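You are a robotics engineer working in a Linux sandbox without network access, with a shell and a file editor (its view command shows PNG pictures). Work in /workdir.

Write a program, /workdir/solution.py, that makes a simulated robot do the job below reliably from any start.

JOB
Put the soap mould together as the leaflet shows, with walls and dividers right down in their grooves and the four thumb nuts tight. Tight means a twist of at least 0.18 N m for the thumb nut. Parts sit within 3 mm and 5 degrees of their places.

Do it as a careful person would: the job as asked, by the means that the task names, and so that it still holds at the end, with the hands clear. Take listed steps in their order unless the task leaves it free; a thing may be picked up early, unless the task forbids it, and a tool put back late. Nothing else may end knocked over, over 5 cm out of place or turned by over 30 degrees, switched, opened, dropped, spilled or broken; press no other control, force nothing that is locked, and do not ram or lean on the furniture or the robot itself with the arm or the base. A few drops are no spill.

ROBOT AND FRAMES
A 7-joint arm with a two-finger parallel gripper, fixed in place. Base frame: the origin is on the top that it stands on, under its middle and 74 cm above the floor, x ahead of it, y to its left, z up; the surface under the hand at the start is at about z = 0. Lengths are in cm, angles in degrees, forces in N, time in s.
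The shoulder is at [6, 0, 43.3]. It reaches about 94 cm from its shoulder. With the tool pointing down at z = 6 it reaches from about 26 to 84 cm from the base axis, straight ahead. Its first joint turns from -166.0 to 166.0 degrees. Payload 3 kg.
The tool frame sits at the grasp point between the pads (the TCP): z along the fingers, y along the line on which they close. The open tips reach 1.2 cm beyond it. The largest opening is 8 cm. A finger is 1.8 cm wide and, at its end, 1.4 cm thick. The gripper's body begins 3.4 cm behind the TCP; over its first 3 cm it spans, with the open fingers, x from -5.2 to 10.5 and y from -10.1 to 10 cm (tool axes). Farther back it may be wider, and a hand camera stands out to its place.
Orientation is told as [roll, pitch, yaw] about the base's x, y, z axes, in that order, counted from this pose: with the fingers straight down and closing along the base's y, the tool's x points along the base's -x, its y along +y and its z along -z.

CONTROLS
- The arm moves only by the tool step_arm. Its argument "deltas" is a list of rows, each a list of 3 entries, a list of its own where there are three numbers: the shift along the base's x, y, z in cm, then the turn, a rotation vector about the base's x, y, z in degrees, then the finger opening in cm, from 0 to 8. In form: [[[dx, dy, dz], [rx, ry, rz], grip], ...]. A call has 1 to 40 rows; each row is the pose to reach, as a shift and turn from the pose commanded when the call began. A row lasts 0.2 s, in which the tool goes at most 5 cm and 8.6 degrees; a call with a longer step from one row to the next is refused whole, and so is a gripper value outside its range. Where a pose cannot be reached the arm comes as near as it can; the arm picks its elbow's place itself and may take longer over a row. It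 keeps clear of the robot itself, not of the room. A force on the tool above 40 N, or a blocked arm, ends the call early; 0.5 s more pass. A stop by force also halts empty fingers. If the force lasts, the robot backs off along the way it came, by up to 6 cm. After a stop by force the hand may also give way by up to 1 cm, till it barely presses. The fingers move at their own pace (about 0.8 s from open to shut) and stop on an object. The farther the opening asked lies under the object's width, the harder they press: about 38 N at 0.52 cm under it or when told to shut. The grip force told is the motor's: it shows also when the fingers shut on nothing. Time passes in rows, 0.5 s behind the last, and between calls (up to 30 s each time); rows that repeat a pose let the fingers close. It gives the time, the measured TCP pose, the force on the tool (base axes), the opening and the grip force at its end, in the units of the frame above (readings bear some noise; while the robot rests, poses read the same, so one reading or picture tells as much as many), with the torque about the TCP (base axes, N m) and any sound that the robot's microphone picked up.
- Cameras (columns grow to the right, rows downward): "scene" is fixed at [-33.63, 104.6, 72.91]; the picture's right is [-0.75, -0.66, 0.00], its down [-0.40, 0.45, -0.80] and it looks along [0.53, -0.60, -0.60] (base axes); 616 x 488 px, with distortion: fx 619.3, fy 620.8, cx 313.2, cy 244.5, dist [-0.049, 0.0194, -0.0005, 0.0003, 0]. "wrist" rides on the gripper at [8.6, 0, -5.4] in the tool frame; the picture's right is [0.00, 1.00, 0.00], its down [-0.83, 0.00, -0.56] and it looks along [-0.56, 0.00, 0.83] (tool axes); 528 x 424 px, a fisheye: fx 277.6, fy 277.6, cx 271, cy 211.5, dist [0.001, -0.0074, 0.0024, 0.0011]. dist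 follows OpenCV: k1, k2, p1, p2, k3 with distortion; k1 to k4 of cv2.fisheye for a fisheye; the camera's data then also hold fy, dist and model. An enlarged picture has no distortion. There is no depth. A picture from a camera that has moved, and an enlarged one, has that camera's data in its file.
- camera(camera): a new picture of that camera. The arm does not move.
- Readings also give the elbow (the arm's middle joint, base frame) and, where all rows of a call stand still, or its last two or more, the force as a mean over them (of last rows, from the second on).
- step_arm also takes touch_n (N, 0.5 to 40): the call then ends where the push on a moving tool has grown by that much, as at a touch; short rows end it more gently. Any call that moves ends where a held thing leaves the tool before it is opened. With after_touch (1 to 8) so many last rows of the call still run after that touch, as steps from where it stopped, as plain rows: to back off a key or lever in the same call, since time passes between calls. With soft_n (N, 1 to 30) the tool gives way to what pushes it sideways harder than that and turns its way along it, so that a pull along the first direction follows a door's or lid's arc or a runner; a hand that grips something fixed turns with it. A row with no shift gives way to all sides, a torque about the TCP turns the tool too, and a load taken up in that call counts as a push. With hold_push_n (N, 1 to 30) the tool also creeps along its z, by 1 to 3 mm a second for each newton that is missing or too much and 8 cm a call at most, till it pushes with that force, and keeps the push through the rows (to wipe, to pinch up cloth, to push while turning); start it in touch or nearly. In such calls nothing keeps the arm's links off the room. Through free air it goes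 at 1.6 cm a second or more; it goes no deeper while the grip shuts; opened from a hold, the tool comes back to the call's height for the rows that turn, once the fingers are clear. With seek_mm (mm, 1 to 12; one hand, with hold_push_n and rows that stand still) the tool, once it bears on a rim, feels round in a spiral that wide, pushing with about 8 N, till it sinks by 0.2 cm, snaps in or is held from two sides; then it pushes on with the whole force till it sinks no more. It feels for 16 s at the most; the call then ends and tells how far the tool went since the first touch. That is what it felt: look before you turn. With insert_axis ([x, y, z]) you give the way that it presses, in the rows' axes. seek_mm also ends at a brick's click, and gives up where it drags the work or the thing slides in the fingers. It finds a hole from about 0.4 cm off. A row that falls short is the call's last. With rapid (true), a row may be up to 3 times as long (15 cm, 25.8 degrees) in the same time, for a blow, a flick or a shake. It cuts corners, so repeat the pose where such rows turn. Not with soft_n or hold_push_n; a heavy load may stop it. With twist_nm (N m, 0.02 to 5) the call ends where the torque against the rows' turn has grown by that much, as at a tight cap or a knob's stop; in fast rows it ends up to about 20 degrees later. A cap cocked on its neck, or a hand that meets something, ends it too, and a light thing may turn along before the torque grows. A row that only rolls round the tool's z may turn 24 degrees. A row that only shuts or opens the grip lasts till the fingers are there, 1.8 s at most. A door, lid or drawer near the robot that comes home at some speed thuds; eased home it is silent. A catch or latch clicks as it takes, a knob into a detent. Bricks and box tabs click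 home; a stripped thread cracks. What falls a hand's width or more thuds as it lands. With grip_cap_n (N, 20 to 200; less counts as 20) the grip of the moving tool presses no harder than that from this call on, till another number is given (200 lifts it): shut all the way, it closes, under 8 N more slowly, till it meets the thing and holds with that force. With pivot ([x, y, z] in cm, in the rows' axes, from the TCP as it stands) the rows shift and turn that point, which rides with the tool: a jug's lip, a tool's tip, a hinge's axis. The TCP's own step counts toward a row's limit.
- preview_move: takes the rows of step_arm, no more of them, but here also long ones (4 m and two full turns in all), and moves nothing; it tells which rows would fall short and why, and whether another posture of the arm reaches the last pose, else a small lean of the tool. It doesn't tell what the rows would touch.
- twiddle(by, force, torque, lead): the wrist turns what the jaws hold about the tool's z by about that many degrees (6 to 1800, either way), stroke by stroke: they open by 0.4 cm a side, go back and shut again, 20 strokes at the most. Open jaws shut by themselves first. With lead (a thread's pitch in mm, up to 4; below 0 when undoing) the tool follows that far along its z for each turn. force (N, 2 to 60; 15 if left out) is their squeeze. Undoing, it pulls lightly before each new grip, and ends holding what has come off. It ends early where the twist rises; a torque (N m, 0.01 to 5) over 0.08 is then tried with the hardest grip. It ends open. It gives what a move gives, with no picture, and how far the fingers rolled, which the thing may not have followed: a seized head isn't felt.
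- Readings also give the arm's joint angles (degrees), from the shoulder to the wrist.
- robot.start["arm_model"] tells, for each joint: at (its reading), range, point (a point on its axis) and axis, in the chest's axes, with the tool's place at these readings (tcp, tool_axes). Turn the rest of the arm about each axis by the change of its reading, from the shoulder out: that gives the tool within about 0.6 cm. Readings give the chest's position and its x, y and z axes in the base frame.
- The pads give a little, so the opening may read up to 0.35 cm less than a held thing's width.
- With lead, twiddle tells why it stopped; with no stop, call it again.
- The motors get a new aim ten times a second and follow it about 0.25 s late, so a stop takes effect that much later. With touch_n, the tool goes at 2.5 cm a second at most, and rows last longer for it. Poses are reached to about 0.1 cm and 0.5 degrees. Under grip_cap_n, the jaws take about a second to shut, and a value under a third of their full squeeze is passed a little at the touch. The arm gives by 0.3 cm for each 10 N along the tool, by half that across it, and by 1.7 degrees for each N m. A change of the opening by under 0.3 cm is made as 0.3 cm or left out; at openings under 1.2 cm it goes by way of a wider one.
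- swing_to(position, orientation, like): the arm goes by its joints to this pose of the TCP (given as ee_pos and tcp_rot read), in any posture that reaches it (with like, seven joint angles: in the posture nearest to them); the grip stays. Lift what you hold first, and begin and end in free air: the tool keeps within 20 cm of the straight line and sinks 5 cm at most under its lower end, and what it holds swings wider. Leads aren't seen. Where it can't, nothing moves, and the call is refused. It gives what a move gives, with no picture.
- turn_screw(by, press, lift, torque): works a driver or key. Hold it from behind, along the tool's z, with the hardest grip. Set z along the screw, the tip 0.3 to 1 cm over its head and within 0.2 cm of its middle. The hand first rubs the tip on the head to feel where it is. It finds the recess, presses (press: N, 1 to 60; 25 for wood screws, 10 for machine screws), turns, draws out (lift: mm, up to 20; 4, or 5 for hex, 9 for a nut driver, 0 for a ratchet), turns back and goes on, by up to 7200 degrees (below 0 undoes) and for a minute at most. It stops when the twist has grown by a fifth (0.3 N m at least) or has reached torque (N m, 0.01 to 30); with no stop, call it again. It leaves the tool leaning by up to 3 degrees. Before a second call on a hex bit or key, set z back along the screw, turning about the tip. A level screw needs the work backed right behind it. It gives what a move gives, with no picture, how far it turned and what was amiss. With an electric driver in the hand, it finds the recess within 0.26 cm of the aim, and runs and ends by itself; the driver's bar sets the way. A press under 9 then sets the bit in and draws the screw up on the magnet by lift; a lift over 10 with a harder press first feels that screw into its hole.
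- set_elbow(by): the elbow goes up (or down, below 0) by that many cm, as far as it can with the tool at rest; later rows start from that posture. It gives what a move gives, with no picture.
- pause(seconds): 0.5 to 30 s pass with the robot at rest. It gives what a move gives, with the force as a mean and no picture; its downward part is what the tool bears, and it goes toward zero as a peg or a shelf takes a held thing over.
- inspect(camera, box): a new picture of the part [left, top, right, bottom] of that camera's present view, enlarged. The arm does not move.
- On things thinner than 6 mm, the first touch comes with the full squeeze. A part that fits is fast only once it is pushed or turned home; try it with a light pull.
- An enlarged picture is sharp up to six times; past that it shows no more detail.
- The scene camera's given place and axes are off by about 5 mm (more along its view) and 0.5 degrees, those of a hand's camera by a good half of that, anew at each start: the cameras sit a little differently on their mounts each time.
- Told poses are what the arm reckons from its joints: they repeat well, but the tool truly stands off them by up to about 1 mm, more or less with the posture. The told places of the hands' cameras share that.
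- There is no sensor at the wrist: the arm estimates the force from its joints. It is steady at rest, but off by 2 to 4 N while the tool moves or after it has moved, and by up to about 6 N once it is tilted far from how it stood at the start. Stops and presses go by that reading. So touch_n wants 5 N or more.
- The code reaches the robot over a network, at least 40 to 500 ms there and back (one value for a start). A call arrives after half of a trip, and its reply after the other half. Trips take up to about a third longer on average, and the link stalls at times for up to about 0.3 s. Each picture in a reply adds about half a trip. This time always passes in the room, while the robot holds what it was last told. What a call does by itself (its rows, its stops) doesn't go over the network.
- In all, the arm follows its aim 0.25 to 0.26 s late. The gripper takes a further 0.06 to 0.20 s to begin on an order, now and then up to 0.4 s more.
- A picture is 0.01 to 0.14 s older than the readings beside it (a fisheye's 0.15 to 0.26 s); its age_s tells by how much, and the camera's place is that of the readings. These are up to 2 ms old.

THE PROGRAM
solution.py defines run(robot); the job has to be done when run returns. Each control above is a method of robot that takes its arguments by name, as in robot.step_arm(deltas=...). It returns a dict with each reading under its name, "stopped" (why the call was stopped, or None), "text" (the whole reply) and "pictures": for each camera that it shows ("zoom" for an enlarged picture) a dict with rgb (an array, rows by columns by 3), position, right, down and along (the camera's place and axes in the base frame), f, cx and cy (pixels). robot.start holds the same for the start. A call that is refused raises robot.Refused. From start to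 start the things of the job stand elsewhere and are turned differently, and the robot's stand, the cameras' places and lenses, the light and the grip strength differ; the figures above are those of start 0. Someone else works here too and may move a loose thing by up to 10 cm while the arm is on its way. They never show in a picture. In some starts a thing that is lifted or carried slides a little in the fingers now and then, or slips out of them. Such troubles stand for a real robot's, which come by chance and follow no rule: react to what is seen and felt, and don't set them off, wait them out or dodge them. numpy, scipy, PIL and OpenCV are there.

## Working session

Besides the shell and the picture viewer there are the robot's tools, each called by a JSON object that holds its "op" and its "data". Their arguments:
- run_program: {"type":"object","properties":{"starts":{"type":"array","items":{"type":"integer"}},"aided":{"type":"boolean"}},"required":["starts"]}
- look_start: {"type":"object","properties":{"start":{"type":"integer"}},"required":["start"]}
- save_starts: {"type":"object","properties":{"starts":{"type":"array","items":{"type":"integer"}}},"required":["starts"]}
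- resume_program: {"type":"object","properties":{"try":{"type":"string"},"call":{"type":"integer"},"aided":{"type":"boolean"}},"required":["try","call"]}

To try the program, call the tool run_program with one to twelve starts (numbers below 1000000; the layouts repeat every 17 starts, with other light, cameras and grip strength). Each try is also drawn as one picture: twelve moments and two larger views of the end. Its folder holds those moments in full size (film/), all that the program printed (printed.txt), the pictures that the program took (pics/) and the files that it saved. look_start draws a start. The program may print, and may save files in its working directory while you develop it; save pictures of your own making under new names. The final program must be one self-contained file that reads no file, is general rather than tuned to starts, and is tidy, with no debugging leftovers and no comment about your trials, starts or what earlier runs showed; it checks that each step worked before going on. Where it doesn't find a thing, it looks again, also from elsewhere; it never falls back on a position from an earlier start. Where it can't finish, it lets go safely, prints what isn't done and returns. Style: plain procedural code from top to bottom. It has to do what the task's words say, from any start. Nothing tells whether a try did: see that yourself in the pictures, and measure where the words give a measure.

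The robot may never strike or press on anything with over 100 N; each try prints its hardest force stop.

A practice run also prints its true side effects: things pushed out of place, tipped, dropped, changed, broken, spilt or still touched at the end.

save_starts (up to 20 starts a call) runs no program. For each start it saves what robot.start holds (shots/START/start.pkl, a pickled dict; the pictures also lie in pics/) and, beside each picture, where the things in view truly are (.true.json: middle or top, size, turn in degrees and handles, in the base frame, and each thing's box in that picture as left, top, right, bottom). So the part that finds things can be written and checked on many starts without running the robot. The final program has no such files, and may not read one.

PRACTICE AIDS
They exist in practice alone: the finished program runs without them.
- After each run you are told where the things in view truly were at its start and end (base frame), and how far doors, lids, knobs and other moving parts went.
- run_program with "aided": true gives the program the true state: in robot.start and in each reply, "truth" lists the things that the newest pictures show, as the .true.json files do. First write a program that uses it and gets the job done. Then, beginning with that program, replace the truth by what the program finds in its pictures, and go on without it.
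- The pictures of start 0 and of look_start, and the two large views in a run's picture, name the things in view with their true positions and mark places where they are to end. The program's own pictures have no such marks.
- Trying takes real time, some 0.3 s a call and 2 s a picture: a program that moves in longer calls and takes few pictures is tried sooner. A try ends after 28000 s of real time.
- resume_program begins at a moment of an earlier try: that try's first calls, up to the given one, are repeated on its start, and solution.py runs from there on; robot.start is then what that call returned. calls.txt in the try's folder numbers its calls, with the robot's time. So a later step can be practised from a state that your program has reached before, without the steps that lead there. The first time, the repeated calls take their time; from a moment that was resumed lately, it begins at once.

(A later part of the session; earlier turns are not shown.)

```bash
cd /workdir; cat src/60_handle.py
```

```text
# ---------------------------------------------------------------- choosing how to take a part

def just_over(tool):
    """The tool drawn a little upward, square to its closing line."""
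    return shifted(tool, 1.5 * unit(UP - tool[:3, 1] * tool[2, 1]))


def way_in(tool, opening, skip=None):
    """The poses by which the hand comes down to a low pose, or None if they are not all free."""
    if not reachable(tool):
        return None
    low = just_over(tool)
    before = low @ pose([0, 0, -2.5])
    top = overhead(before)
    if top is None or not reachable(before):
        return None
    way = line(top, before, 2.0) + line(before, low, 1.3)
    return [top, before, low] if all(clearance(step, opening, skip) > 0.2 for step in way) else None


def straight_holds(part):
    """Ways to take a wall, divider or bar across its width, the handiest first.

    Each is the tool's pose, the opening and whether the part can be fitted in that hold. A flat part may be
    taken askew, so that the shutting fingers swing it into line.
    """
    kind, (length, width, height) = part.kind, part.kind.size
    rolls, skews = (0, -5, 5, -10, 10, -14, 14, -20, 20), (0, -12, 12, -20, 20, -28, 28, -36, 36)
    if height > width:
        rolls = skews = (0,)
    options = itertools.product((0, -0.3, 0.3, -0.6, 0.6, -0.9, 0.9), (0, -12, 12, -25, 25, 38), rolls, skews, (0, 180))
    options = [(3 * abs(share) + abs(pitch) / 15 + abs(roll) / 3 + abs(skew) / 9, share, pitch, roll, skew, side)
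               for share, pitch, roll, skew, side in options if not (roll and skew) and (pitch or not skew)]
    corners = [[(x, y, TIP) for x in (-0.6, 0.6)] for y in (-width / 2, width / 2)]
    for _, share, pitch, roll, skew, side in sorted(options):
        hold = level((0, 0, 0), side) @ level((share * (length / 2 - 1) - kind.offset, 0, 0), skew)
        hold = hold @ pose(axes=DOWN @ turn([roll, 0, 0]) @ turn([0, pitch, 0]))
        opening = width + 1.1 + abs(skew) / 18
        bites = -apply(hold, corners)[..., 2].min(1)
        depths = np.arange(kind.depth + TIP, min(0.3 * height, 1.2), -0.08)
        tools = [part.pose @ shifted(hold, UP * (bites.min() - bite)) for bite in depths]
        if clearance(tools[-1], opening) <= 0.08 or not reachable(tools[0]):
            continue
        for bite, tool in zip(depths, tools):
            if clearance(tool, opening) > 0.08:
                swung = apply(tool @ squared(inv(tool) @ part.pose), part_points(kind) * [1, 1, 0.6])
                free = gaps(swung, obstacles(part)).min() > 0.1 if skew else clearance(tool, width + 0.3, part) > -0.05
                if free:
                    square = abs(roll) + abs(skew) == 0 and abs(pitch) < 20
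                    yield tool, opening, square and abs(share) < 0.5 and bite > 0.7
                break


def nut_holds(nut):
    """Ways to take a nut by its knob, those that best let it be stood upright first."""
    axis, middle = nut.pose[:3, 2], apply(nut.pose, [0, 0, -KNOB_HEIGHT / 2])
    standing, opening = abs(axis[2]) > 0.8, NUT.size[1] + 1.0
    if standing:
        yaws = [(heading(S.base[:, 0]) + spin, 0.3 * abs(np.sin(np.radians(spin)))) for spin in range(0, 360, 15)]
    else:
        yaws = [(heading(axis) + side + spin, abs(spin) / 5) for side in (0, 180) for spin in range(-40, 41, 8)]
    lifts = (0, 0.3, 0.55, 0.8, 1.1) if standing else (0, 0.3, 0.55)
    spots = sorted((4 * lift ** 2 + 3 * abs(aside), lift, aside) for lift in lifts for aside in (0, -0.3, 0.3))
    for leans in ((0,), range(-32, 51, 8)) if axis[2] > 0.8 else (range(-32, 51, 8),):
        options = []
        for (yaw, cost), lean in itertools.product(yaws, leans):
            tool = leaning(middle, yaw, lean)
            needed = upright_lean(tool[:3, :3].T @ axis)
            cost += abs(needed - np.clip(needed, -30, 46)) / 7 + (abs(lean) + abs(needed)) / 30 + (lean / 50) ** 4
            if clearance(shifted(tool, UP * spots[-1][1]), opening, nut) < -0.3:
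                continue
            for more, lift, aside in spots:
                moved = shifted(tool, UP * lift + aside * level_way(yaw))
                room = clearance(moved, opening, nut)
                if room > 0.1:
                    ready = lean == 0 and axis[2] > 0.9 and lift < 1
                    options.append((cost + more + 14 * max(0.0, 0.35 - room) * ready, moved, ready))
                if room > (0.35 if lean == 0 else 0.1):
                    break
        for _, tool, ready in sorted(options, key=lambda option: option[0]):
            if reachable(tool):
                yield tool, opening, ready


def leaning(place, yaw, lean):
    """The tool leaning about its closing line; a lean above zero lifts its camera."""
    return hand_down(place, yaw) @ pose(axes=turn([0, lean, 0]))


def upright_lean(axis):
    """The lean at which an axis, given in the tool frame, points up."""
    return np.degrees(np.arctan2(axis[0], -axis[2]))


def squared(in_hand):
    """A part's pose in the hand once the pads have centred it and turned it square to them."""
    up = unit(in_hand[:3, 2] * [1, 0, 1])
    side = np.array([0, np.sign(in_hand[1, 1]) or 1.0, 0])
    return pose(axes=np.array([np.cross(side, up), side, up]).T) @ pose(inv(in_hand)[:3, 3] * [-1, 0, -1])


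def free_seats(kind):
    """Where a part of this kind may still go, from the measured base and the grooves that take it."""
    height = kind.size[2]
    if kind is SIDE:
        seats = [level((0, v * STUD_V, height), 90 + 90 * v) for v in (1, -1)]
    elif kind is END:
        seats = [level((9.6 * u, 0, height), 90 * u) for u in (1, -1)]
    elif kind is BAR:
        seats = [level((STUD_U * u, 0, SIDE.size[2] + height), yaw) for u in (1, -1) for yaw in (90, -90)]
    elif kind is NUT:
        seats = [pose((STUD_U * u, STUD_V * v, STUD_HEIGHT - kind.entry + height))
                 for u, v in ((1, 1), (-1, -1), (1, -1), (-1, 1))]
    else:
        seats = [level((0, 0, height), yaw + 90 * (kind is SHORT)) for yaw in (0, 180)]
    seats = [S.base @ seat for seat in seats]
    seats = [seat for seat in seats if all(apart(seat, part.pose) > 2 for part in of_kind(S.fitted, kind))]
    return [in_grooves(kind, seat) for seat in seats] if kind in (END, LONG, SHORT) else seats


def in_grooves(kind, seat):
    """A seat set right between the grooves that lie nearest to its ends."""
    grooves = np.array([apply(part.pose, [place, part.kind.size[1] / 2 - depth, 0])
                        for part in S.fitted if part.kind.stuff == "wood" for place, _, depth in part.kind.notches])
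    ends = apply(seat, [(share * kind.size[0], 0, 0) for share in (-0.5, 0.5)])
    a, b = (grooves[np.linalg.norm(grooves - end, axis=1).argmin()] for end in ends)
    middle = (a + b) / 2
    if kind is SHORT:
        middle += (of_kind(S.fitted, LONG)[0].pose[:3, 3] - middle) / 3
    return level([*middle[:2], seat[2, 3]], heading(b - a))


def nearest_seat(part):
    return min(free_seats(part.kind), key=lambda seat: np.linalg.norm(seat - part.pose))


def usable_seat(part, in_hand):
    """The nearest free seat that the hand can bring a part to, or None."""
    for seat in sorted(free_seats(part.kind), key=lambda seat: apart(seat, part.pose)):
        tool = seat @ inv(in_hand)
        above = shifted(tool, UP * (part.kind.entry + 2.5))
        if clearance(tool, part.kind.size[1] + 1.0, part) > 0 and reachable(tool) and reachable(above):
            return seat
    return None


def failures_near(tool):
    """How many grasps have come to nothing at about this pose."""
    return sum(np.linalg.norm(tool[:3, 3] - other[:3, 3]) < 0.8 and abs(tool[:3, 1] @ other[:3, 1]) > 0.98
               for other in S.failed_grasps)


def plan_grasp(part):
    """A grasp that lets the part be fitted, or else one to lay it down better, or None."""
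    stopgap, tried = None, 0
    for tool, opening, ready in nut_holds(part) if part.kind is NUT else straight_holds(part):
        if failures_near(tool) > 1:
            continue
        tried += stopgap is not None
        if tried > 12:
            break
        if not ready and stopgap is not None:
            continue
        if ready and part.kind is not NUT:
            ready = not is_fallen(part.kind) and usable_seat(part, inv(tool) @ part.pose) is not None
        grasp = Record(hold=inv(part.pose) @ tool, opening=opening, ready=ready, way=way_in(tool, opening, part))
        if grasp.way is not None and ready:
            return grasp
        if grasp.way is not None and stopgap is None:
            stopgap = grasp
    return stopgap


# ---------------------------------------------------------------- taking, holding and laying down

def go_down(way, opening):
    """Sets the fingers and follows a way in as far as its last stretch."""
    rise()
    if S.held is None:
        set_fingers(opening)
    travel(way[0])
    S.way_out = way[::-1]
    if not move(way[1]):
        raise Trouble("the way down is blocked")


def pick(part, grasp):
    """Takes a part and lifts it to travelling height."""
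    kind = part.kind
    go_down(grasp.way, grasp.opening)
    confirm_place(part)
    tool = part.pose @ grasp.hold
    S.failed_grasps.append(tool)
    run_rows(line(S.aim, just_over(tool), 0.5) + line(just_over(tool), tool, 0.3), touch_n=7)
    if np.linalg.norm(S.aim[:3, 3] - tool[:3, 3]) > 0.3:
        raise Trouble(f"the fingers met something on the way to the {kind.name}")
    grip(part)
    S.failed_grasps.pop()
    if kind is not NUT and ground(part.pose[:3, 3]) == BASE_TOP:
        ease_out(part)
    rise()


def ease_out(part):
    """Levels a part that rests askew on the mould while lifting it, so that it does not bind there."""
    length, _, height = part.kind.size
    middle = apply(part.pose, [0, 0, -height]) + UP * (height + length / 2 * abs(part.pose[2, 0]) + 0.3)
    move(level(middle, heading(part.pose[:, 0])) @ inv(part.in_hand), stride=0.25)
    S.way_out = []


def by_near_end(view, kind, frame):
    """A divider's pose, shifted along it so that the edges of its end under the camera lie where they show."""
    (length, width, height), lens = kind.size, apply(inv(frame), view.pose[:3, 3])
    sense, shifts = np.sign(lens[0]), np.arange(-1.3, 1.3, 0.02)
    reach, falls = length / 2 + sense * shifts, []
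    for depth in (0, height):
        edge = np.array([[(sense * far, share * width, -depth) for share in (-0.15, 0, 0.15)] for far in reach])
        step = np.array([0.008 * sense * (lens[2] + depth), 0, 0])
        falls.append(sum(-np.sign(far) * colours(view, project(view, apply(frame, edge + far * step)))
                         for far in (-2, -1, 1, 2)).mean(1) @ LIKENESS[kind.stuff])
    face = (abs(lens[0]) - reach) * (1 / lens[2] - 1 / (lens[2] + height))
    total = falls[0] + falls[1] * np.clip(face / 0.015 - 0.7, 0, 1)
    return frame @ pose([shifts[total.argmax()] - 0.04 * sense, 0, 0])


def grip(part):
    """Shuts the fingers on a part, and notes how it sits in them."""
    kind, frame, opening = part.kind, part.pose, S.opening
    width = set_fingers(0.0) + 0.1 * (kind is NUT)
    if not max(0.12, kind.size[1] - 0.4) < width < kind.size[1] + 0.4:
        set_fingers(opening)
        raise Trouble(f"the fingers did not get the {kind.name}")
    view = look()
    if kind is NUT:
        part.in_hand = squared(inv(view.tool) @ frame @ pose([0, 0, -KNOB_HEIGHT / 2])) @ pose([0, 0, KNOB_HEIGHT / 2])
    else:
        part.in_hand = squared(inv(view.tool) @ frame)
        frame = view.tool @ part.in_hand
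        if kind in DIVIDERS:
            frame = by_near_end(view, kind, frame)
        frame, quality = fit([view], kind, frame, (0.04, 0.05, 0.02, 0.01, 0.1, 0.05), reaches=(0.15, 0.1))
        trace("gripped", inv(part.in_hand) @ inv(view.tool) @ frame, quality, width)
        if quality > 0.5:
            part.in_hand = inv(view.tool) @ frame
    part.lean, S.held = upright_lean(part.in_hand[:3, 2]), part
    forget(part)


def confirm_place(part):
    """A last look from just above a part, which someone may have moved."""
    view = look()
    frame, quality = fit([view], part.kind, part.pose, (0.1, 0.1, 0.03, 0.3, 0.3, 0.5), reaches=(0.25, 0.12))
    trace("confirm", inv(part.pose) @ frame, quality)
    if quality < (0.15 if part.kind is NUT else 0.3):
        raise Trouble(f"the {part.kind.name} is not where it was")
    if quality > 0.6:
        part.pose = frame


def check_hold(part, allowed=3.5):
    """Looks at the part in the hand; notes if it has slid, or turned by more than is allowed, and tells so."""
    view, kind, results = look(), part.kind, []
    for drop, pitch in itertools.product((0, 0.7, 1.4, 2.1) if kind is not BAR else (0, 0.5), (0, -5, 5, -12, 12)):
        guess = view.tool @ pose([0, 0, drop], turn([0, pitch, 0])) @ part.in_hand
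        frame, quality = fit([view], kind, guess, (0.15, 0.02, 0.5, 0.01, 3, 0.05), reaches=(0.3, 0.12, 0.06))
        results.append((quality + 0.08 * (not results), inv(view.tool) @ frame))
    quality, in_hand = max(results, key=lambda result: result[0])
    change = inv(part.in_hand) @ in_hand
    slid = quality > 0.5 and (abs(change[2, 3]) > 0.25 or tilt(change) > allowed)
    trace("held", change, quality, slid)
    if slid:
        part.in_hand = in_hand
    return view, slid


def free_spots(kind):
    """Level poses for a part on free stretches of the board or the table, the nearest and roomiest first.

    Those for a fallen part lie beside the board, with y pointing away from it.
    """
    things = [(into, half) for into, half in obstacles() if (half[:2] < 30).all()]
    corner = np.array([kind.size[0] / 2 + 1, kind.size[1] / 2 + 1, 0])
    outline, spots = box_points(-corner, corner, 1.5), []
    places = itertools.product(range(-37, 38, 2), np.arange(-28.5, 10, 1.5), (0,) if kind is NUT else (0, 90, 45, -45))
    if is_fallen(kind):
        (left, near, _), (right, far, _) = np.array(BOARD) + [[-BESIDE], [BESIDE]]
        places = [(u, v, yaw) for u in range(-35, 36, 2) for v, yaw in ((near, 180), (far, 0))]
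        places += [(u, v, yaw) for v in range(-14, 9, 2) for u, yaw in ((left, 90), (right, -90))]
    for u, v, yaw in places:
        frame = S.base @ level((u, v, 0), yaw)
        reach, foot = np.linalg.norm(frame[:2, 3] - SHOULDER), apply(frame, outline)
        if 33 < reach < 76 and np.ptp(ground(foot)) == 0:
            floor = ground(foot[0])
            room = min(3.0, box_gaps(foot + UP * (floor + 0.8 - BASE_TOP), things).min())
            if room > 0.4:
                cost = apart(frame, S.aim) / 12 - room + abs(reach - 48) / 8 + max(0, v) / 3 + (floor < BOARD_TOP)
                spots.append((cost + 4 * (reach > 68), shifted(frame, UP * (floor + kind.size[2] - BASE_TOP))))
    return [frame for _, frame in sorted(spots, key=lambda spot: spot[0])]


def handy(kind, spot):
    """Whether the hand has room for what comes next to a wall, divider or bar at a spot."""
    if is_fallen(kind):
        return tipping_way(kind, spot) is not None
    holds = [spot @ hand_down((0, 0, 0.4 - kind.depth), yaw) for yaw in (0, 180)]
    return any(clearance(hold, kind.size[1] + 1.1) > 0.3 and reachable(hold) for hold in holds)


def resting_tools(part):
    """Tool poses that would put the held part down on a free spot, a nut as nearly upright as it can."""
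    spots = free_spots(part.kind)
    if part.kind is not NUT:
        sides = TOP_OUTWARD.get(part.kind.name, (0, 180)) if is_fallen(part.kind) else (0, 180)
        for spot in spots:
            for side in sides if handy(part.kind, spot) else ():
                yield spot @ level((0, 0, 0), side) @ inv(part.in_hand)
        return
    needed, rims = upright_lean(part.in_hand[:3, 2]), apply(part.in_hand, np.vstack(nut_rims()))
    for share in (1, 0.9, 0.8, 0.5, 0):
        for spot, spin in itertools.product(spots[:150:6], range(0, 360, 30)):
            tool = leaning([*spot[:2, 3], 0], heading(S.aim[:, 1]) - 90 + spin, share * np.clip(needed, -33, 50))
            nut = tool @ part.in_hand
            regrasps = [leaning(spot[:3, 3], heading(nut[:, 2]) + side, lean) for side, lean in ((0, 45), (180, -32))]
            if tilt(nut) < 12 or not share or any(clearance(hand, 3.6) > 0.3 and reachable(hand) for hand in regrasps):
                yield shifted(tool, UP * (ground(spot[:3, 3]) - apply(tool, rims)[:, 2].min()))


def lower_to_rest(part):
    """Brings the held part down on a free spot."""
    opening = part.kind.size[1] + 1.0
    for tool in resting_tools(part):
        for lift in (0, 0.25, 0.5):
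            way = clearance(shifted(tool, UP * lift), opening) > 0.02 and way_in(shifted(tool, UP * lift), opening)
            if way:
                go_down(way, opening)
                run_rows(line(S.aim, way[2], 0.5) + line(way[2], shifted(tool, UP * (lift or -0.4)), 0.15), touch_n=6)
                return
    raise Trouble(f"there is no room to put the {part.kind.name} down")


def release(part, gap=1.0):
    S.held = None
    set_fingers(min(8.0, max(part.kind.size[1], S.reading["gripper_width"]) + gap))


def lay_down(part):
    lower_to_rest(part)
    trace("laid", part.pose)
    release(part)
    S.loose.insert(0, part)
    rise()


def grip_afresh(part):
    """Stands a divider that has slid on the board, and takes it again at the proper depth without leaving it."""
    kind = part.kind
    lower_to_rest(part)
    part.pose = on_floor(kind, part.pose)
    release(part, 0.4)
    S.loose.insert(0, part)
    hold = hand_down(part.pose[:3, 3], heading(S.aim[:, 1]) - 90) @ pose([kind.offset, 0, kind.depth])
    move(hold, stride=0.4, touch_n=7)
    S.way_out = []
    grip(part)
    rise()


def tipper(kind, spot, yaw, angle):
    """The pose of the shut fingers at the outer rim of a fallen part that leans so steeply on the board's edge."""
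    _, width, thickness = kind.size
    sine, cosine = np.sin(np.radians(angle)), np.cos(np.radians(angle))
    out = np.clip(min(BOARD_TOP / cosine, thickness) * sine + width * cosine, thickness + 0.2, width) - 0.1
    high = np.clip(width * sine - 0.4, 0.1, width - 1.2)
    return spot @ hand_down((0, out + 0.9 - BESIDE, high + TIP - thickness), yaw)


def tipping_way(kind, spot, skip=None):
    """The tool's yaw, its pose just beyond a fallen part at a spot beside the board and the way there, or None."""
    for yaw in (-90, 90):
        start = shifted(tipper(kind, spot, yaw, 0), spot[:3, 1] * (BESIDE - kind.size[1] / 2 + 0.7))
        poses = [start] + [tipper(kind, spot, yaw, angle) for angle in (0, 89)]
        if all(clearance(shifted(tool, 0.3 * UP), 0.0, skip) > 0.2 and reachable(tool) for tool in poses):
            way = way_in(start, 0.0)
            if way is not None:
                return yaw, start, way
    return None


def stand_up(part):
    """Lays a fallen part beside the board, pushes its foot against the board's edge and tips it upright there."""
    kind = part.kind
    lay_down(part)
    spot = level([*part.pose[:2, 3], kind.size[2]], heading(part.pose[:, 0]))
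    spot = spot @ level((0, 0, 0), 180 * (ground(apply(spot, [0, BESIDE + 2, 0])) > 0))
    found = tipping_way(kind, spot, part)
    if found is None:
        raise Trouble(f"there is no room to stand the {kind.name} up")
    yaw, start, way = found
    go_down(way, 0.0)
    move(shifted(start, 0.5 * UP), stride=0.3)
    if not move(shifted(start, -0.6 * UP), stride=0.1, touch_n=5):
        spot = shifted(spot, UP * (S.aim[2, 3] - start[2, 3] + 0.02))
    home = tipper(kind, spot, yaw, 0)
    move(shifted(home, -0.8 * spot[:3, 1]), stride=0.15, touch_n=7)
    beyond = apply(inv(spot), S.aim[:3, 3])[1] - apply(inv(spot), home[:3, 3])[1]
    trace("pushed", beyond, S.reading["contact_force"])
    if abs(beyond) < 0.7:
        run_rows([tipper(kind, spot @ pose([0, beyond - (0.33 if angle < 50 else 0.1), 0]), yaw, angle)
                  for angle in [0, 0, *np.linspace(0, 89, 36)]])
        trace("tipped", S.reading["contact_force"])
        part.kind = next(other for other in KIT if other.name == kind.name)
        part.pose = on_floor(part.kind, spot @ pose([0, beyond + kind.size[2] / 2 - BESIDE, 0]))
    move(shifted(S.aim, 1.5 * spot[:3, 1]), stride=0.2)
    S.way_out = []
    rise()


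def drag(part):
    """Draws a part that cannot be gripped to where there is more room, with the shut fingertips on its top."""
    kind, shifts = part.kind, []
    points, boxes = apply(part.pose, part_points(kind)) + 0.3 * UP, obstacles(part)
    room = min(0.2, gaps(points, boxes).min() - 0.05)
    for yaw in range(0, 360, 15):
        free = itertools.takewhile(lambda far: gaps(points + far * level_way(yaw), boxes).min() > room, range(1, 8))
        shifts += [far * level_way(yaw) for far in free][1:]

    def awkwardness(shift):
        place = part.pose[:3, 3] + shift
        hand = hand_down(place + 0.6 * UP, heading(part.pose[:, 0]))
        room = min(0.3, clearance(hand, kind.size[1] + 3.0, part), box_gaps(points + shift + 0.5 * UP, boxes).min())
        tried = sum(apart(part.pose, start) < 1.5 and unit(shift) @ unit(way) > 0.8 for start, way in S.drags)
        reach = abs(np.linalg.norm(place[:2] - SHOULDER) - 52)
        return max(0.0, reach - 18) - 8 * room + abs(np.linalg.norm(shift) - 4) / 4 + 6 * tried

    tops = apply(part.pose, [(x, 0, 0) for x in (0, -3, 3, -6, 6)])
    if kind is NUT:
        tops = [[*apply(part.pose, [0, 0, -KNOB_HEIGHT / 2])[:2], apply(part.pose, nut_rims()[0])[:, 2].max()]]
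    shifts.sort(key=awkwardness)
    for shift, lean, top, yaw in itertools.product(shifts[:4], (0, 20, 38), tops, range(0, 360, 20)):
        tool = leaning(top, yaw, lean) @ pose([0.8 * (lean > 0), 0, -TIP])
        if all(clearance(end, 0.0, part) > 0.3 and reachable(end) for end in (tool, shifted(tool, shift))):
            way = way_in(tool, 0.0, part)
            if way is not None:
                trace("drag", tool, shift)
                S.drags.append((part.pose, shift))
                go_down(way, 0.0)
                if not move(shifted(tool, -0.8 * UP), stride=0.15, touch_n=5) and S.aim[2, 3] < tool[2, 3] + 0.5:
                    move(shifted(S.aim, shift), stride=0.3, hold_push_n=7, touch_n=15)
                    part.pose, S.way_out = shifted(part.pose, shift), []
                rise()
                return
    raise Trouble(f"the {kind.name} cannot be reached")
```

```bash
cd /workdir; cat src/70_job.py
```

```text
# ---------------------------------------------------------------- fitting walls, dividers and bars

def search_offsets(step):
    """Level offsets to try, from none outward."""
    yield from [np.zeros(3)] * 2
    for radius, count in ((1, 4), (1.5, 8), (2.6, 10)):
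        for angle in (np.arange(count) * (count // 2 + 1 if count > 4 else 1)) * 360 / count:
            yield step * radius * level_way(angle)


def well_held(part):
    """Whether a part hangs straight enough and deep enough in the fingers to be fitted as it is."""
    tips = apply(inv(part.in_hand), [0, 0, TIP])
    return tips[2] < -min(1.3, 0.38 * part.kind.size[2]) and abs(upright_lean(part.in_hand[:3, 2]) - part.lean) < 6


def over(part, seat, height):
    """The tool's pose that holds a part so high over a seat."""
    return shifted(seat @ inv(part.in_hand), UP * height)


def hover(part):
    """Brings the held part over a free seat, gripping it afresh if it has slid, and measures that seat."""
    kind = part.kind
    for _ in range(5):
        seat = usable_seat(part, part.in_hand) if well_held(part) else None
        top = None if seat is None else overhead(over(part, seat, kind.entry + 2.5))
        if top is not None:
            if apart(S.aim, top) > 2:
                travel(top)
            move(over(part, seat, kind.entry + 2.0), touch_n=8)
            view, _ = check_hold(part)
            if well_held(part):
                remeasure_mould(view, 0.05, [part_box(kind, view.tool @ part.in_hand)])
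                return min(free_seats(kind), key=lambda other: np.linalg.norm(other - seat))
        if kind not in DIVIDERS:
            break
        grip_afresh(part)
    raise Trouble(f"the {kind.name} cannot be brought to its place in this hold")


def lower_in(part, seat):
    """Lowers the held part for as long as it gets on; tells how high its ends stay over the seat."""
    kind, height = part.kind, part.kind.entry + 0.4
    move(over(part, seat, height), stride=1.0)
    for _ in range(6):
        if height > kind.entry - 0.5:
            move(over(part, seat, kind.entry - 0.7), stride=0.1, touch_n=5)
        else:
            low = over(part, seat, min(height, 0.4))
            run_rows(line(S.aim, low, 0.4) + line(low, over(part, seat, -1.0), 0.1), touch_n=8)
        if abs(S.aim[2, 3] - over(part, seat, 0)[2, 3]) > 0.17:
            check_hold(part, 2.5)
        ends = apply(S.aim @ part.in_hand, [(x * kind.size[0], 0, 0) for x in (-0.5, 0.5)])[:, 2] - seat[2, 3]
        before, height = height, ends.max()
        trace("push", ends)
        if ends.mean() < 0.3 or height > min(before, kind.entry) - 0.1 or not well_held(part):
            break
    return ends


def insert(part):
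    """Brings the held part into its seat, feeling for the way in."""
    check_hold(part)
    for number, offset in enumerate(search_offsets(0.08)):
        if number in (0, 1, 6, 14) or not well_held(part):
            seat = hover(part)
        ends = lower_in(part, seat @ pose(offset))
        trace("tap", number, ends)
        if ends.mean() < 0.5 and ends.max() < 0.8:
            return
        move(shifted(S.aim, UP * (part.kind.entry + 0.5 - ends.min())), stride=1.0)
    raise Trouble(f"the {part.kind.name} does not go in")


def in_seat(part, frame):
    change = inv(nearest_seat(part)) @ frame
    trace("seated?", change)
    return np.linalg.norm(change[:3, 3]) < 0.3 and tilt(change) < 1.5 and abs(heading(change[:, 0])) < 2.5


def note_seated(part):
    """Looks whether a part that was let go is right down in its seat; if it is not, it counts as loose again."""
    kind, view = part.kind, look_at_mould()
    remeasure_mould(view, 0.15, [part_box(kind, nearest_seat(part))])
    seat, blockers = nearest_seat(part), part_boxes(S.fitted)
    frame, quality = fit([view], kind, seat, (0.1, 0.1, 0.2, 0.01, 0.7, 0.4), blockers, (0.25, 0.12, 0.1))
    trace("seat quality", quality)
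    if quality > 0.6 and in_seat(part, frame):
        part.pose = fit([view], kind, seat, (0.1, 0.1, 0.003, 0.01, 0.01, 0.4), blockers, (0.2, 0.1))[0]
        S.fitted.append(part)
    else:
        S.loose.insert(0, part)


def put_in(part):
    insert(part)
    release(part)
    note_seated(part)


# ---------------------------------------------------------------- the thumb nuts

def turning_yaw(seat):
    """A yaw of the tool over a seat from which it can turn clockwise by more than half a turn."""
    return heading(seat[:2, 3] - SHOULDER) + 160


def stud_in(view, tip):
    """The middle of the bright stud tip in its dark hole near a point, or None."""
    grain = 0.015
    flat, _, points = plan_view(view, tip, 1.3, grain)
    shade = np.log(flat[..., 2] + 10)
    bright = np.clip((shade - np.median(shade) - 0.2) / 0.6, 0, 1).astype(np.float32)
    radius = grain * np.hypot(*np.mgrid[-30:31, -30:31])
    disc, rim = radius < STUD_RADIUS, (radius > STUD_RADIUS + 0.03) & (radius < STUD_RADIUS + 0.14)
    match = cv2.filter2D(bright, -1, (disc / disc.sum() - rim / rim.sum()).astype(np.float32))[30:-30, 30:-30]
    trace("stud", points[30:-30, 30:-30][match > match.max() - 0.03].mean(0) - tip, match.max())
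    return points[30:-30, 30:-30][match > match.max() - 0.03].mean(0) if match.max() > 0.5 else None


def stud_under(seat):
    """The seat of a nut, set right by a close look at its stud from above; None if no bare stud shows."""
    tip = seat[:3, 3] + UP * (NUT.entry - NUT.size[2])
    go_to_lookout(tip, 12.0, turning_yaw(seat) - 115, 0.03)
    found = stud_in(look_closely(tip, 1.5), tip)
    return None if found is None else shifted(seat, found - tip)


def start_nut(nut, seat):
    """Sets the held nut on its stud and turns it till a light pull finds the thread holding."""
    def above(height, offset, spin=0):
        return hand_down(seat[:3, 3] + offset + UP * height, turning_yaw(seat) - spin) @ pose(-nut.in_hand[:3, 3])

    for offset in itertools.islice(search_offsets(0.12), 1, 8):
        top = overhead(above(NUT.entry + 1.2, offset))
        if top is None:
            raise Trouble("the thumb nut cannot be brought to its stud")
        travel(top)
        move(above(NUT.entry + 1.2, offset), stride=1.0)
        move(above(0, offset), stride=0.1, touch_n=5)
        height = S.aim[2, 3] - above(0, offset)[2, 3]
        trace("nut touch", height)
        if height > NUT.entry + 0.5:
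            raise Trouble("the thumb nut has slid in the fingers")
        if height > 0.25:
            run_rows([above(height, offset, spin) for spin in range(10, 231, 10)], hold_push_n=5)
            before = S.aim[2, 3]
            move(shifted(S.aim, UP * 0.6), stride=0.1, touch_n=7)
            trace("nut start", before - above(0, offset)[2, 3], S.aim[2, 3] - before)
            if S.aim[2, 3] - before < 0.35:
                return
    raise Trouble("the thumb nut does not take the thread")


def twist_nut(nut, height, most):
    """Takes hold of a nut so high over its seat and turns it by up to an angle; tells whether it came tight."""
    set_fingers(NUT.size[1] + 1.2)
    if not move(hand_down(nut.pose[:3, 3] + UP * (height - 0.5), heading(S.aim[:, 1]) - 90), stride=0.5, touch_n=8):
        raise Trouble("the fingers met something on the way to a thumb nut")
    for angle, torque in [(min(most, 900), TWIST)] * int(np.ceil(most / 900)) + [(180, LEAST_TWIST)]:
        S.reading = S.robot.twiddle(by=angle, lead=THREAD_LEAD, torque=torque)
        S.aim, S.opening = measured(), S.reading["gripper_width"]
        nut.rolled += S.reading["fingers rolled"]
        trace("twiddle", S.reading["fingers rolled"], S.reading["ee_pos"], S.reading["stopped"])
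        if "rose to the torque" in str(S.reading["stopped"]) and nut.rolled > LEAST_ROLL:
            return True
    return False


def screw_on(nut, seat):
    """Starts the held nut on its stud and runs it down."""
    start_nut(nut, seat)
    release(nut, 1.2)
    nut.pose, nut.rolled = seat, 0.0
    S.fitted.append(nut)
    if not twist_nut(nut, NUT.entry - 0.12, 2700) and stud_under(seat) is not None:
        S.loose.insert(0, S.fitted.pop())


def nut_is_tight(nut):
    """Tightens a fitted nut once more, and tells whether it is right down and has its twist."""
    low = hand_down(nut.pose[:3, 3] + 2 * UP, turning_yaw(nut.pose) - 60)
    for most in (120, 2700, 900):
        try:
            top = overhead(low)
            go_down([shifted(low, 4 * UP) if top is None else top, low], NUT.size[1] + 1.2)
            S.way_out = []
            if twist_nut(nut, 0.1, most):
                return True
        except S.mishaps as trouble:
            print(f"Trying again: {trouble}.")
    return False


# ---------------------------------------------------------------- the job

def prepare(robot):
    S.robot, S.reading, S.mishaps = robot, robot.start, (Trouble, robot.Refused, ValueError)
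    S.model, S.chest = robot.start["arm_model"], np.array(robot.start["chest position"])
    S.aim, S.opening, S.way_out, S.held, S.dropped = measured(), 8.0, [], None, None
    S.body_points = np.vstack([box_points(low, high, 1.4) for low, high in HAND_BOXES] +
                              [[(x, y, z) for x, z in CAMERA_OUTLINE for y in (-1.4, 0, 1.4)]])
    S.fixtures, S.racks, S.loose, S.fitted = [box(pose(), *STAND)], [], [], []
    S.false_spots, S.failed_grasps, S.drags = [], [], []
    S.mounts, S.lens_error, S.base = [], pose(), S.aim


def advance(kind):
    """Takes one part of this kind to its seat, or at least to a handier place."""
    part = locate(kind)
    if kind is not NUT and not is_fallen(part.kind) and in_seat(part, part.pose):
        forget(part)
        S.fitted.append(part)
        return
    grasp = plan_grasp(part)
    trace("plan", grasp and (fmt(grasp.hold), grasp.ready))
    if grasp is None:
        if part.put_off or missing(kind) + len(of_kind(S.loose, kind)) == 1:
            drag(part)
        part.put_off = True
    elif kind is NUT and grasp.ready:
        seat = free_seats(NUT)[0]
        found = stud_under(seat)
        pick(part, grasp)
        screw_on(part, seat if found is None else found)
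    else:
        pick(part, grasp)
        if is_fallen(part.kind):
            stand_up(part)
        elif grasp.ready or kind in DIVIDERS:
            put_in(part)
        else:
            lay_down(part)


def recover():
    """After a mishap: sees to the part in the hand, or looks whether a lost one fell into its seat."""
    if S.held is not None and S.held.kind in DIVIDERS:
        grip_afresh(S.held)
        put_in(S.held)
    elif S.held is not None:
        lay_down(S.held)
    part, S.dropped = S.dropped, None
    if part is not None and part.kind in KIT[:5] and ground(part.pose[:3, 3]) == BASE_TOP:
        note_seated(part)
    elif part is not None:
        S.loose.insert(0, loose_part(part.kind, on_floor(part.kind, part.pose)))
    rise()


def fit_one(kind):
    """Keeps at it till one more part of this kind is in its place."""
    count, deadline = len(S.fitted), S.reading["t"] + PATIENCE
    for _ in range(25):
        try:
            recover()
            if len(S.fitted) == count:
                advance(kind)
        except S.mishaps as trouble:
            print(f"Trying again: {trouble}.")
        if len(S.fitted) > count:
            return
        if S.reading["t"] > deadline:
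            break
    raise Trouble(f"a {kind.name} could not be fitted")


def clear_hand():
    """Puts down what is still held, if need be right below, and takes the hand up and away."""
    try:
        if S.held is not None:
            lay_down(S.held)
    except Trouble:
        if S.held is not None:
            move(shifted(S.aim, -UP * S.aim[2, 3]), stride=0.4, touch_n=6)
            release(S.held)
    rise()
    go_to_lookout(S.base[:3, 3], 26.0)


def run(robot):
    prepare(robot)
    try:
        survey()
        for kind in KIT:
            for _ in range(kind.count):
                fit_one(kind)
        if not all([nut_is_tight(nut) for nut in of_kind(S.fitted, NUT)]):
            raise Trouble("a thumb nut is not tight")
        print("The mould is put together.")
    except S.mishaps as trouble:
        left = [(kind.count - len(of_kind(S.fitted, kind)), kind.name) for kind in KIT]
        undone = [f"fit {count} x {name}" for count, name in left if count] + ["tighten the thumb nuts"]
        print(f"Not finished: {trouble}. Still to do: {', '.join(undone)}.")
    try:
        clear_hand()
    except S.mishaps as trouble:
        print(f"The hand is not clear: {trouble}.")
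```

```bash
cd /workdir; cat src/30_cam.py src/40_see.py
```

```text
# ---------------------------------------------------------------- cameras

def camera_view(picture):
    """A picture with its camera's pose as told."""
    axes = np.array([picture["right"], picture["down"], picture["along"]], float).T
    told = pose(picture["position"], Rotation.from_matrix(axes).as_matrix())
    return Record(rgb=np.asarray(picture["rgb"], np.float32), told=told, pose=told,
                  focal=np.array([picture["f"], picture.get("fy", picture["f"])]),
                  centre=np.array([picture["cx"], picture["cy"]]),
                  model=picture.get("model"), dist=picture.get("dist"), hand=[])


def wrist_view(picture):
    """A wrist picture with the calibrated camera pose, the tool's pose and the hand's boxes."""
    view = camera_view(picture)
    S.mounts.append(inv(measured()) @ view.told)
    mount = np.median(S.mounts, axis=0)
    mount = pose(mount[:3, 3], Rotation.from_matrix(mount[:3, :3]).as_matrix())
    view.pose, view.tool = view.told @ S.lens_error, view.told @ inv(mount)
    width = S.reading["gripper_width"]
    view.hand = [box(view.tool, np.array(low) - 0.15, np.array(high) + 0.15)
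                 for low, high in finger_boxes(width) + HAND_BOXES[:1]]
    return view


def look():
    S.robot.pause(seconds=0.5)
    return wrist_view(S.robot.camera(camera="wrist")["pictures"]["wrist"])


def look_closely(point, radius):
    """An enlarged picture of what lies within a radius of a point."""
    view = look()
    half = max(44.0, view.focal[0] * radius / np.linalg.norm(point - view.pose[:3, 3]))
    middle = np.clip(project(view, point), half + 1, np.array(view.rgb.shape[1::-1]) - half - 1)
    try:
        reply = S.robot.inspect(camera="wrist", box=[*(middle - half).tolist(), *(middle + half).tolist()])
    except S.robot.Refused:
        return view
    close = wrist_view(reply["pictures"]["zoom"])
    close.rgb = cv2.resize(close.rgb, None, fx=0.5, fy=0.5, interpolation=cv2.INTER_AREA)
    close.focal, close.centre = close.focal / 2, close.centre / 2 - 0.25
    return close


def go_to_lookout(point, height, yaw=None, lead=0.4, unlike=None):
    """Takes the camera so high over a point and so many heights short of it, or as nearly so as it can.

    It looks toward the given yaw if there is one, and not from the same side as the view named unlike.
    """
    options = []
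    start = heading(S.aim[:, 1]) - 90 if yaw is None else yaw
    for spin, share, more in itertools.product(range(-180, 180, 15), (1, 0.8, 0.65), (0, 0.2, -0.2, -0.4, 0.45)):
        lens = point + height * share * (UP - max(lead + more, 0.0) * level_way(start + spin))
        tool = hand_down(lens, start + spin) @ pose(-LENS)
        outward = tool[:2, 3] - SHOULDER
        reach = np.linalg.norm(outward)
        for wanted in {np.clip(reach, 27, 78), np.clip(reach, 33, 72)}:
            shift = np.array([*(outward * (wanted / reach - 1)), max(0.0, TRAVEL_Z - tool[2, 3])])
            cost = abs(spin) / (150 if yaw is None else 60) + 4 * (1 - share) + 7 * abs(more) + np.linalg.norm(shift)
            if unlike is not None and unit(lens + shift - point) @ unit(unlike.pose[:3, 3] - point) > 0.87:
                cost += 6
            options.append((cost, shifted(tool, shift)))
    tools = (tool for _, tool in sorted(options, key=lambda option: option[0]))
    for tool in itertools.islice((tool for tool in tools if clearance(tool, 8.0) > 2.5 and reachable(tool)), 0, 30, 10):
        try:
            return travel(tool)
        except Trouble:
            continue
    raise Trouble("there is no place to look from")


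def try_lookout(point, height, yaw=None):
    """Goes to a lookout that can be done without; tells whether it got there."""
    try:
        go_to_lookout(np.array(point), height, yaw)
    except Trouble:
        return False
    return True


def project(view, points):
    """Pixel places of points in the base frame."""
    local = (np.asarray(points, float) - view.pose[:3, 3]) @ view.pose[:3, :3]
    if view.model == "fisheye":
        radius = np.hypot(local[..., 0], local[..., 1]) + 1e-9
        angle = np.arctan2(radius, local[..., 2])
        bent = angle * np.polyval([*view.dist[::-1], 1.0], np.minimum(angle, 1.4) ** 2)
        flat = local[..., :2] * (bent / radius)[..., None]
    else:
        flat = local[..., :2] / np.maximum(local[..., 2:], 1e-3)
        if view.dist is not None:
            square = np.minimum((flat ** 2).sum(-1, keepdims=True), 3.0)
            flat = flat * np.polyval([view.dist[4], view.dist[1], view.dist[0], 1.0], square)
    return flat * view.focal + view.centre


def in_picture(view, pixels, margin=3):
    rows, columns = view.rgb.shape[:2]
    inside = ((pixels > margin) & (pixels < np.array([columns, rows]) - 1 - margin)).all(-1)
    if view.model == "fisheye":
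        inside &= np.linalg.norm(pixels - view.centre, axis=-1) < 1.08 * view.focal[0]
    return inside


def hidden(view, points, boxes):
    """Which points lie behind one of the boxes."""
    result = np.zeros(points.shape[:-1], bool)
    for into, half in boxes:
        start = apply(into, view.pose[:3, 3])
        way = apply(into, points) - start + 1e-9
        first, second = (-half - start) / way, (half - start) / way
        enter, leave = np.minimum(first, second).max(-1), np.maximum(first, second).min(-1)
        result |= (enter < leave) & (enter < 1) & (leave > 0)
    return result


def colours(view, pixels):
    pixels = pixels.astype(np.float32)
    return cv2.remap(view.rgb, pixels[..., 0], pixels[..., 1], cv2.INTER_LINEAR, borderMode=cv2.BORDER_REPLICATE)


# ---------------------------------------------------------------- fitting a part's edges to pictures

def prism_edges(corners, top, bottom, gap, closed=True):
    """Points on a prism's edges, as rows of place, direction and the two faces' normals."""
    corners = np.c_[corners, np.zeros(len(corners))]
    sides = list(zip(corners, np.roll(corners, -1, 0)))[:None if closed else -1]
    normals = [np.cross(unit(b - a), UP) for a, b in sides]
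    rows = []
    for index, (a, b) in enumerate(sides):
        length = np.linalg.norm(b - a)
        count = int(np.ceil(length / gap)) if length > 3.5 or length < 0.35 else max(3, int(2 * length / gap))
        for share in (np.arange(count) + 1) / (count + 1):
            rows.append([a + (b - a) * share + top * UP, unit(b - a), UP, normals[index]])
            if bottom is not None:
                rows.append([a + (b - a) * share + bottom * UP, unit(b - a), -UP, normals[index]])
        if bottom is not None:
            for height in np.linspace(top, bottom, int((top - bottom) / gap) + 4)[1:-1]:
                rows.append([a + height * UP, UP, normals[index - 1], normals[index]])
    return np.array(rows)


def ring(radius, count=24, middle=0.0):
    angles = np.arange(count) * 2 * np.pi / count
    return np.c_[middle + radius * np.cos(angles), radius * np.sin(angles)]


def edges_of(kind):
    """A kind's edge points, and which of them show even where both of their faces are in view."""
    if not hasattr(kind, "edges"):
        x, y, height = kind.size[0] / 2, kind.size[1] / 2, kind.size[2]
        pale = kind is BASE or kind.stuff == "wood"
        if kind is NUT:
            rows = prism_edges(ring(KNOB_RADIUS), 0, -KNOB_HEIGHT, 0.4)
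        else:
            rows = prism_edges([(-x, -y), (x, -y), (x, y), (-x, y)], 0, None if pale else -height, 0.45)
        marks = [np.zeros((0, 4, 3))]
        for place, width, depth in kind.notches:
            on_rim = (rows[:, 0, 2] == 0) & (rows[:, 0, 1] > y - depth - 0.01)
            rows = rows[~(on_rim & (abs(rows[:, 0, 0] - place) < width / 2 + 0.1))]
            a, b = place + width / 2, place - width / 2
            notch = prism_edges([(a, y), (a, y - depth), (b, y - depth), (b, y)], 0, None, 0.3, False)
            marks.append(notch[notch[:, 0, 1] > 0.01 - y])
        marks += [prism_edges(ring(radius, 10, place)[::-1], 0, None, 0.4) for place, radius in kind.holes]
        kind.edges = np.concatenate([rows] + marks)
        kind.plain = (np.arange(len(kind.edges)) >= len(rows)) | pale
    return kind.edges, kind.plain


def visible_edges(view, kind, frame, blockers):
    """The edge points that a view shows, as rows of place, direction and outward direction."""
    rows, plain = edges_of(kind)
    toward = apply(inv(frame), view.pose[:3, 3]) - rows[:, 0]
    first, second = (rows[:, 2] * toward).sum(1) > 0, (rows[:, 3] * toward).sum(1) > 0
    rows = np.stack([rows[:, 0], rows[:, 1], np.where(first[:, None], rows[:, 3], rows[:, 2])], 1)
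    rows = rows[np.where(plain, first, first != second)]
    places = apply(frame, rows[:, 0] + 0.1 * rows[:, 2]) + 0.12 * UP
    return rows[in_picture(view, project(view, places), 5) & ~hidden(view, places, view.hand + blockers)]


def contrast(view, kind, frames, blockers=(), step=0.16):
    """For each of several poses, how well the part's stuff lies inside its outline and not outside."""
    rows = visible_edges(view, kind, frames[len(frames) // 2], list(blockers))[::2]
    if len(rows) < 5:
        return np.zeros(len(frames))
    frames = np.array(frames)
    inner, outer = [colours(view, project(view, (rows[:, 0] + sign * step * rows[:, 2]) @
                                          frames[:, :3, :3].transpose(0, 2, 1) + frames[:, None, :3, 3]))
                    for sign in (-1, 1)]
    rise = (inner - outer) @ LIKENESS[kind.stuff] / (inner.mean(-1) + outer.mean(-1) + 20)
    return np.clip(rise / 0.1, -0.5, 1).mean(1)


def find_edges(view, kind, frame, rows, reach):
    """Looks across each edge point for the edge; gives its pixel, the normal and whether it was found."""
    places = apply(frame, rows[:, 0])
    pixels = project(view, places)
    along = unit(project(view, apply(frame, rows[:, 0] + 0.02 * rows[:, 1])) - pixels)
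    normal = along[:, ::-1] * [1, -1]
    normal *= np.sign(((project(view, apply(frame, rows[:, 0] + 0.02 * rows[:, 2])) - pixels) * normal).sum(1))[:, None]
    scale = view.focal[0] / np.linalg.norm(places - view.pose[:3, 3], axis=1)
    widths = np.clip(reach * scale, 2.0, 25.0)[:, None]
    steps = np.arange(-np.ceil(widths.max()) - 3, np.ceil(widths.max()) + 3.1, 0.5)
    strip = sum(colours(view, (pixels + side * along)[:, None] + steps[:, None] * normal[:, None])
                for side in (-1.3, 0, 1.3)) / 3
    slope = ndimage.gaussian_filter1d(strip, 2.0, axis=1, order=1)
    falling = ndimage.gaussian_filter1d(strip @ LIKENESS[kind.stuff], 2.6, axis=1, order=1) < 0
    strength = np.linalg.norm(slope, axis=2)
    relative = strength / (ndimage.gaussian_filter1d(strip.mean(2), 4.0, axis=1) + 15)
    peak = (strength >= ndimage.maximum_filter1d(strength, 5, axis=1)) & falling & (relative > 0.014)
    merit = peak * (abs(steps) <= widths) * np.sqrt(np.minimum(relative, 0.12)) * np.exp(-(steps / widths) ** 2)
    best, each = np.clip(merit.argmax(1), 1, len(steps) - 2), np.arange(len(rows))
    before, at, after = (strength[each, best + k] for k in (-1, 0, 1))
    offset = steps[best] + 0.25 * np.clip((before - after) / (before - 2 * at + after - 1e-9), -1, 1)
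    return pixels + offset[:, None] * normal, normal, merit.max(1) > 0, scale


def misfit(view, frame, rows, sighting):
    pixels, normal, found, _ = sighting
    return ((project(view, apply(frame, rows[:, 0])) - pixels) * normal).sum(1) * found


def fit(views, kind, guess, leeway, blockers=(), reaches=(0.5, 0.25, 0.12, 0.1)):
    """Fits a part's pose to its edges; gives the pose and the share of edge points that agree.

    The leeway tells how far the guess may be off along and about the part's own axes.
    """
    leeway, change, agree = np.array(leeway, float), np.zeros(6), []
    for reach in reaches:
        frame = nudged(guess, change * leeway)
        shown = [(view, visible_edges(view, kind, frame, list(blockers))) for view in views]
        seen = [(view, rows, find_edges(view, kind, frame, rows, reach)) for view, rows in shown if len(rows) > 3]
        if not seen:
            return guess, 0.0
        slack = np.concatenate([np.maximum(0.5, 0.2 * reach * sighting[3]) for _, _, sighting in seen])

        def errors(trial):
            off = np.concatenate([misfit(view, nudged(guess, trial * leeway), rows, sighting)
                                  for view, rows, sighting in seen]) / slack
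            return np.r_[np.sign(off) * np.sqrt(np.log1p(off ** 2)), 1.5 * trial]

        change = least_squares(errors, change, method="lm", max_nfev=70).x
        agree = [sighting[2] & (abs(misfit(view, nudged(guess, change * leeway), rows, sighting))
                                < 0.7 + 0.03 * sighting[3]) for view, rows, sighting in seen]
    agree = np.concatenate(agree)
    return nudged(guess, change * leeway), agree.sum() / max(len(agree), 20)


def settle(views, kind, guess, spans, blockers=(), blur=0.16):
    """The pose of most contrast on a grid of changes about a guess; spans are (reach, step) for each axis."""
    grids = [np.arange(-reach, reach + 1e-6, step) for reach, step in spans]
    frames = [nudged(guess, np.array(change)) for change in itertools.product(*grids)]
    return frames[int(np.argmax(sum(contrast(view, kind, frames, blockers, blur) for view in views)))]


def evolve(views, kind, guess, bounds, blockers, seed):
    """The pose of most contrast within wide bounds along and about a guess's axes, fitted to the edges."""
    def mismatch(changes):
        frames = [nudged(guess, change) for change in changes.T]
        return -sum(contrast(view, kind, frames, blockers, 0.18) for view in views)

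    change = differential_evolution(mismatch, bounds, maxiter=70, popsize=40, seed=int(seed), polish=False,
                                    vectorized=True, updating="deferred").x
    results = [fit(views, kind, frame, (0.3, 0.3, 0.3, 4, 2, 1), blockers) for frame in (guess, nudged(guess, change))]
    return max(results, key=lambda result: result[1])


# ---------------------------------------------------------------- finding things anywhere in a picture

def plan_view(view, middle, radius, grain, blockers=()):
    """The picture laid out on the level plane through a point, and where it shows that plane."""
    steps = np.arange(-radius, radius + 1e-6, grain)
    points = np.stack([*np.meshgrid(steps, steps), np.zeros((len(steps),) * 2)], -1) + middle
    pixels = project(view, points)
    valid = in_picture(view, pixels)
    coarse = hidden(view, points[::3, ::3], view.hand + list(blockers))
    valid &= ~np.repeat(np.repeat(coarse, 3, 0), 3, 1)[:len(steps), :len(steps)]
    return colours(view, pixels), valid, points


def aim_point(view, height):
    """The middle of what a camera sees well of a level plane."""
    ahead, drop = view.pose[:3, 2], view.pose[2, 3] - height
    reach = drop * ahead[:2] / max(-ahead[2], 0.3) * (0.5 if view.model == "fisheye" else 1.0)
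    return np.array([*(view.pose[:2, 3] + reach), height])


def strips(view, kind, top, blockers=()):
    """Level poses at which a strip of the kind's length, width and stuff stands out, the best first."""
    middle, grain = aim_point(view, top), 0.4 if kind is BASE else 0.2
    flat, valid, _ = plan_view(view, middle, 160 * grain, grain, blockers)
    layers = np.dstack([flat @ LIKENESS[kind.stuff].astype(np.float32), flat.mean(2), valid]).astype(np.float32)
    size, centre = len(layers), (len(layers) - 1) / 2
    length, width = (int(round(side / grain)) | 1 for side in kind.size[:2])
    aside = int(round((kind.size[1] / 2 + (0.9 if kind.size[1] > 3 else 0.4)) / grain))
    beyond, found = length // 2 + 7, []
    for angle in np.arange(0, 180, 2.0 if kind.size[1] < 3 else 4.0):
        spin = cv2.getRotationMatrix2D((centre, centre), angle, 1)
        turned = cv2.blur(cv2.warpAffine(layers, spin, (size, size)), (3, 1))
        inside = cv2.blur(turned, (1, max(1, width - 2)))
        flanks = np.maximum(np.roll(turned[..., 0], aside, 0), np.roll(turned[..., 0], -aside, 0))
        shown = np.roll(turned[..., 2], aside, 0) * np.roll(turned[..., 2], -aside, 0) > 0.9
        ridge = np.clip((inside[..., 0] - flanks) / (0.14 * inside[..., 1] + 2), 0, 1)
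        ridge *= shown & (inside[..., 0] > LEAST[kind.stuff] * inside[..., 1])
        more = cv2.blur(np.where(shown, ridge, np.float32(0.4)), (9, 1))
        score = cv2.blur(ridge, (length, 1)) - 0.4 * (np.roll(more, beyond, 1) + np.roll(more, -beyond, 1))
        for _ in range(3):
            row, column = np.unravel_index(score.argmax(), score.shape)
            if score[row, column] < 0.5:
                break
            place = (cv2.invertAffineTransform(spin) @ [column, row, 1] - centre) * grain
            found.append((float(score[row, column]), level(middle + [*place, 0], angle)))
            score[max(0, row - width - 4):row + width + 4, max(0, column - length):column + length] = 0
    best = []
    for score, frame in sorted(found, key=lambda item: -item[0]):
        if not any(overlap(kind, frame, kind, other) for _, other in best):
            best.append((score, frame))
    return best[:3]


def overlap(kind, frame, other_kind, other_frame):
    """Whether two parts, seen from above, lie for a good part in the same place."""
    spine = np.outer(np.linspace(-0.5, 0.5, 9), [kind.size[0] - 1, 0, 0])
    local = apply(inv(other_frame) @ frame, spine)
    return (abs(local[:, :2]) < np.array(other_kind.size[:2]) / 2 + 0.8).all(1).mean() > 0.3


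def dark_spots(view, top, blockers):
    """Places where a black thing of a nut's size stands out, each with a score."""
    flat, valid, points = plan_view(view, aim_point(view, top), 32.0, 0.2, blockers)
    shade = np.log(cv2.GaussianBlur(flat, (0, 0), 1.0)[..., 0] + 10)
    inside = cv2.GaussianBlur(shade, (0, 0), 2.5)
    around = np.sort([np.roll(shade, offset.astype(int), (0, 1)) for offset in np.round(ring(10.5, 16))], 0)
    tint = cv2.GaussianBlur(flat[..., 0] - flat[..., 2], (0, 0), 2.0)
    score = (around[3:10].mean(0) - inside) * (abs(tint) < 11) * ndimage.binary_erosion(valid, iterations=8)
    peaks = (score > 0.3) & (score == ndimage.maximum_filter(score, 19))
    return list(zip(score[peaks], points[peaks]))


def calibrate(views, guess):
    """Fits the wrist camera's mounting error and the base's pose to views of the base from several sides."""
    leeway, change = np.array([0.4, 0.4, 0.4, 0.5, 0.5, 0.5, 2, 2, 3]), np.zeros(9)

    def place(trial):
        S.lens_error = nudged(pose(), (trial * leeway)[:6])
        for view in views:
            view.pose = view.told @ S.lens_error
        return guess @ level([*(trial * leeway)[6:8], 0], trial[8] * leeway[8])

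    def errors(trial):
        frame = place(trial)
        off = np.concatenate([misfit(view, frame, rows, sighting) for view, rows, sighting in seen]) / slack
        return np.r_[np.sign(off) * np.sqrt(np.log1p(off ** 2)), trial]

    for reach in (1.5, 0.8, 0.3, 0.15, 0.12):
        frame, slack = place(change), max(0.4, 3 * reach)
        shown = [(view, visible_edges(view, BASE, frame, obstacles())) for view in views]
        seen = [(view, rows, find_edges(view, BASE, frame, rows, reach)) for view, rows in shown if len(rows) > 3]
        change = least_squares(errors, change, method="lm", max_nfev=100).x
    return fit(views, BASE, place(change), ON_FLAT, obstacles(), (0.12,))
```

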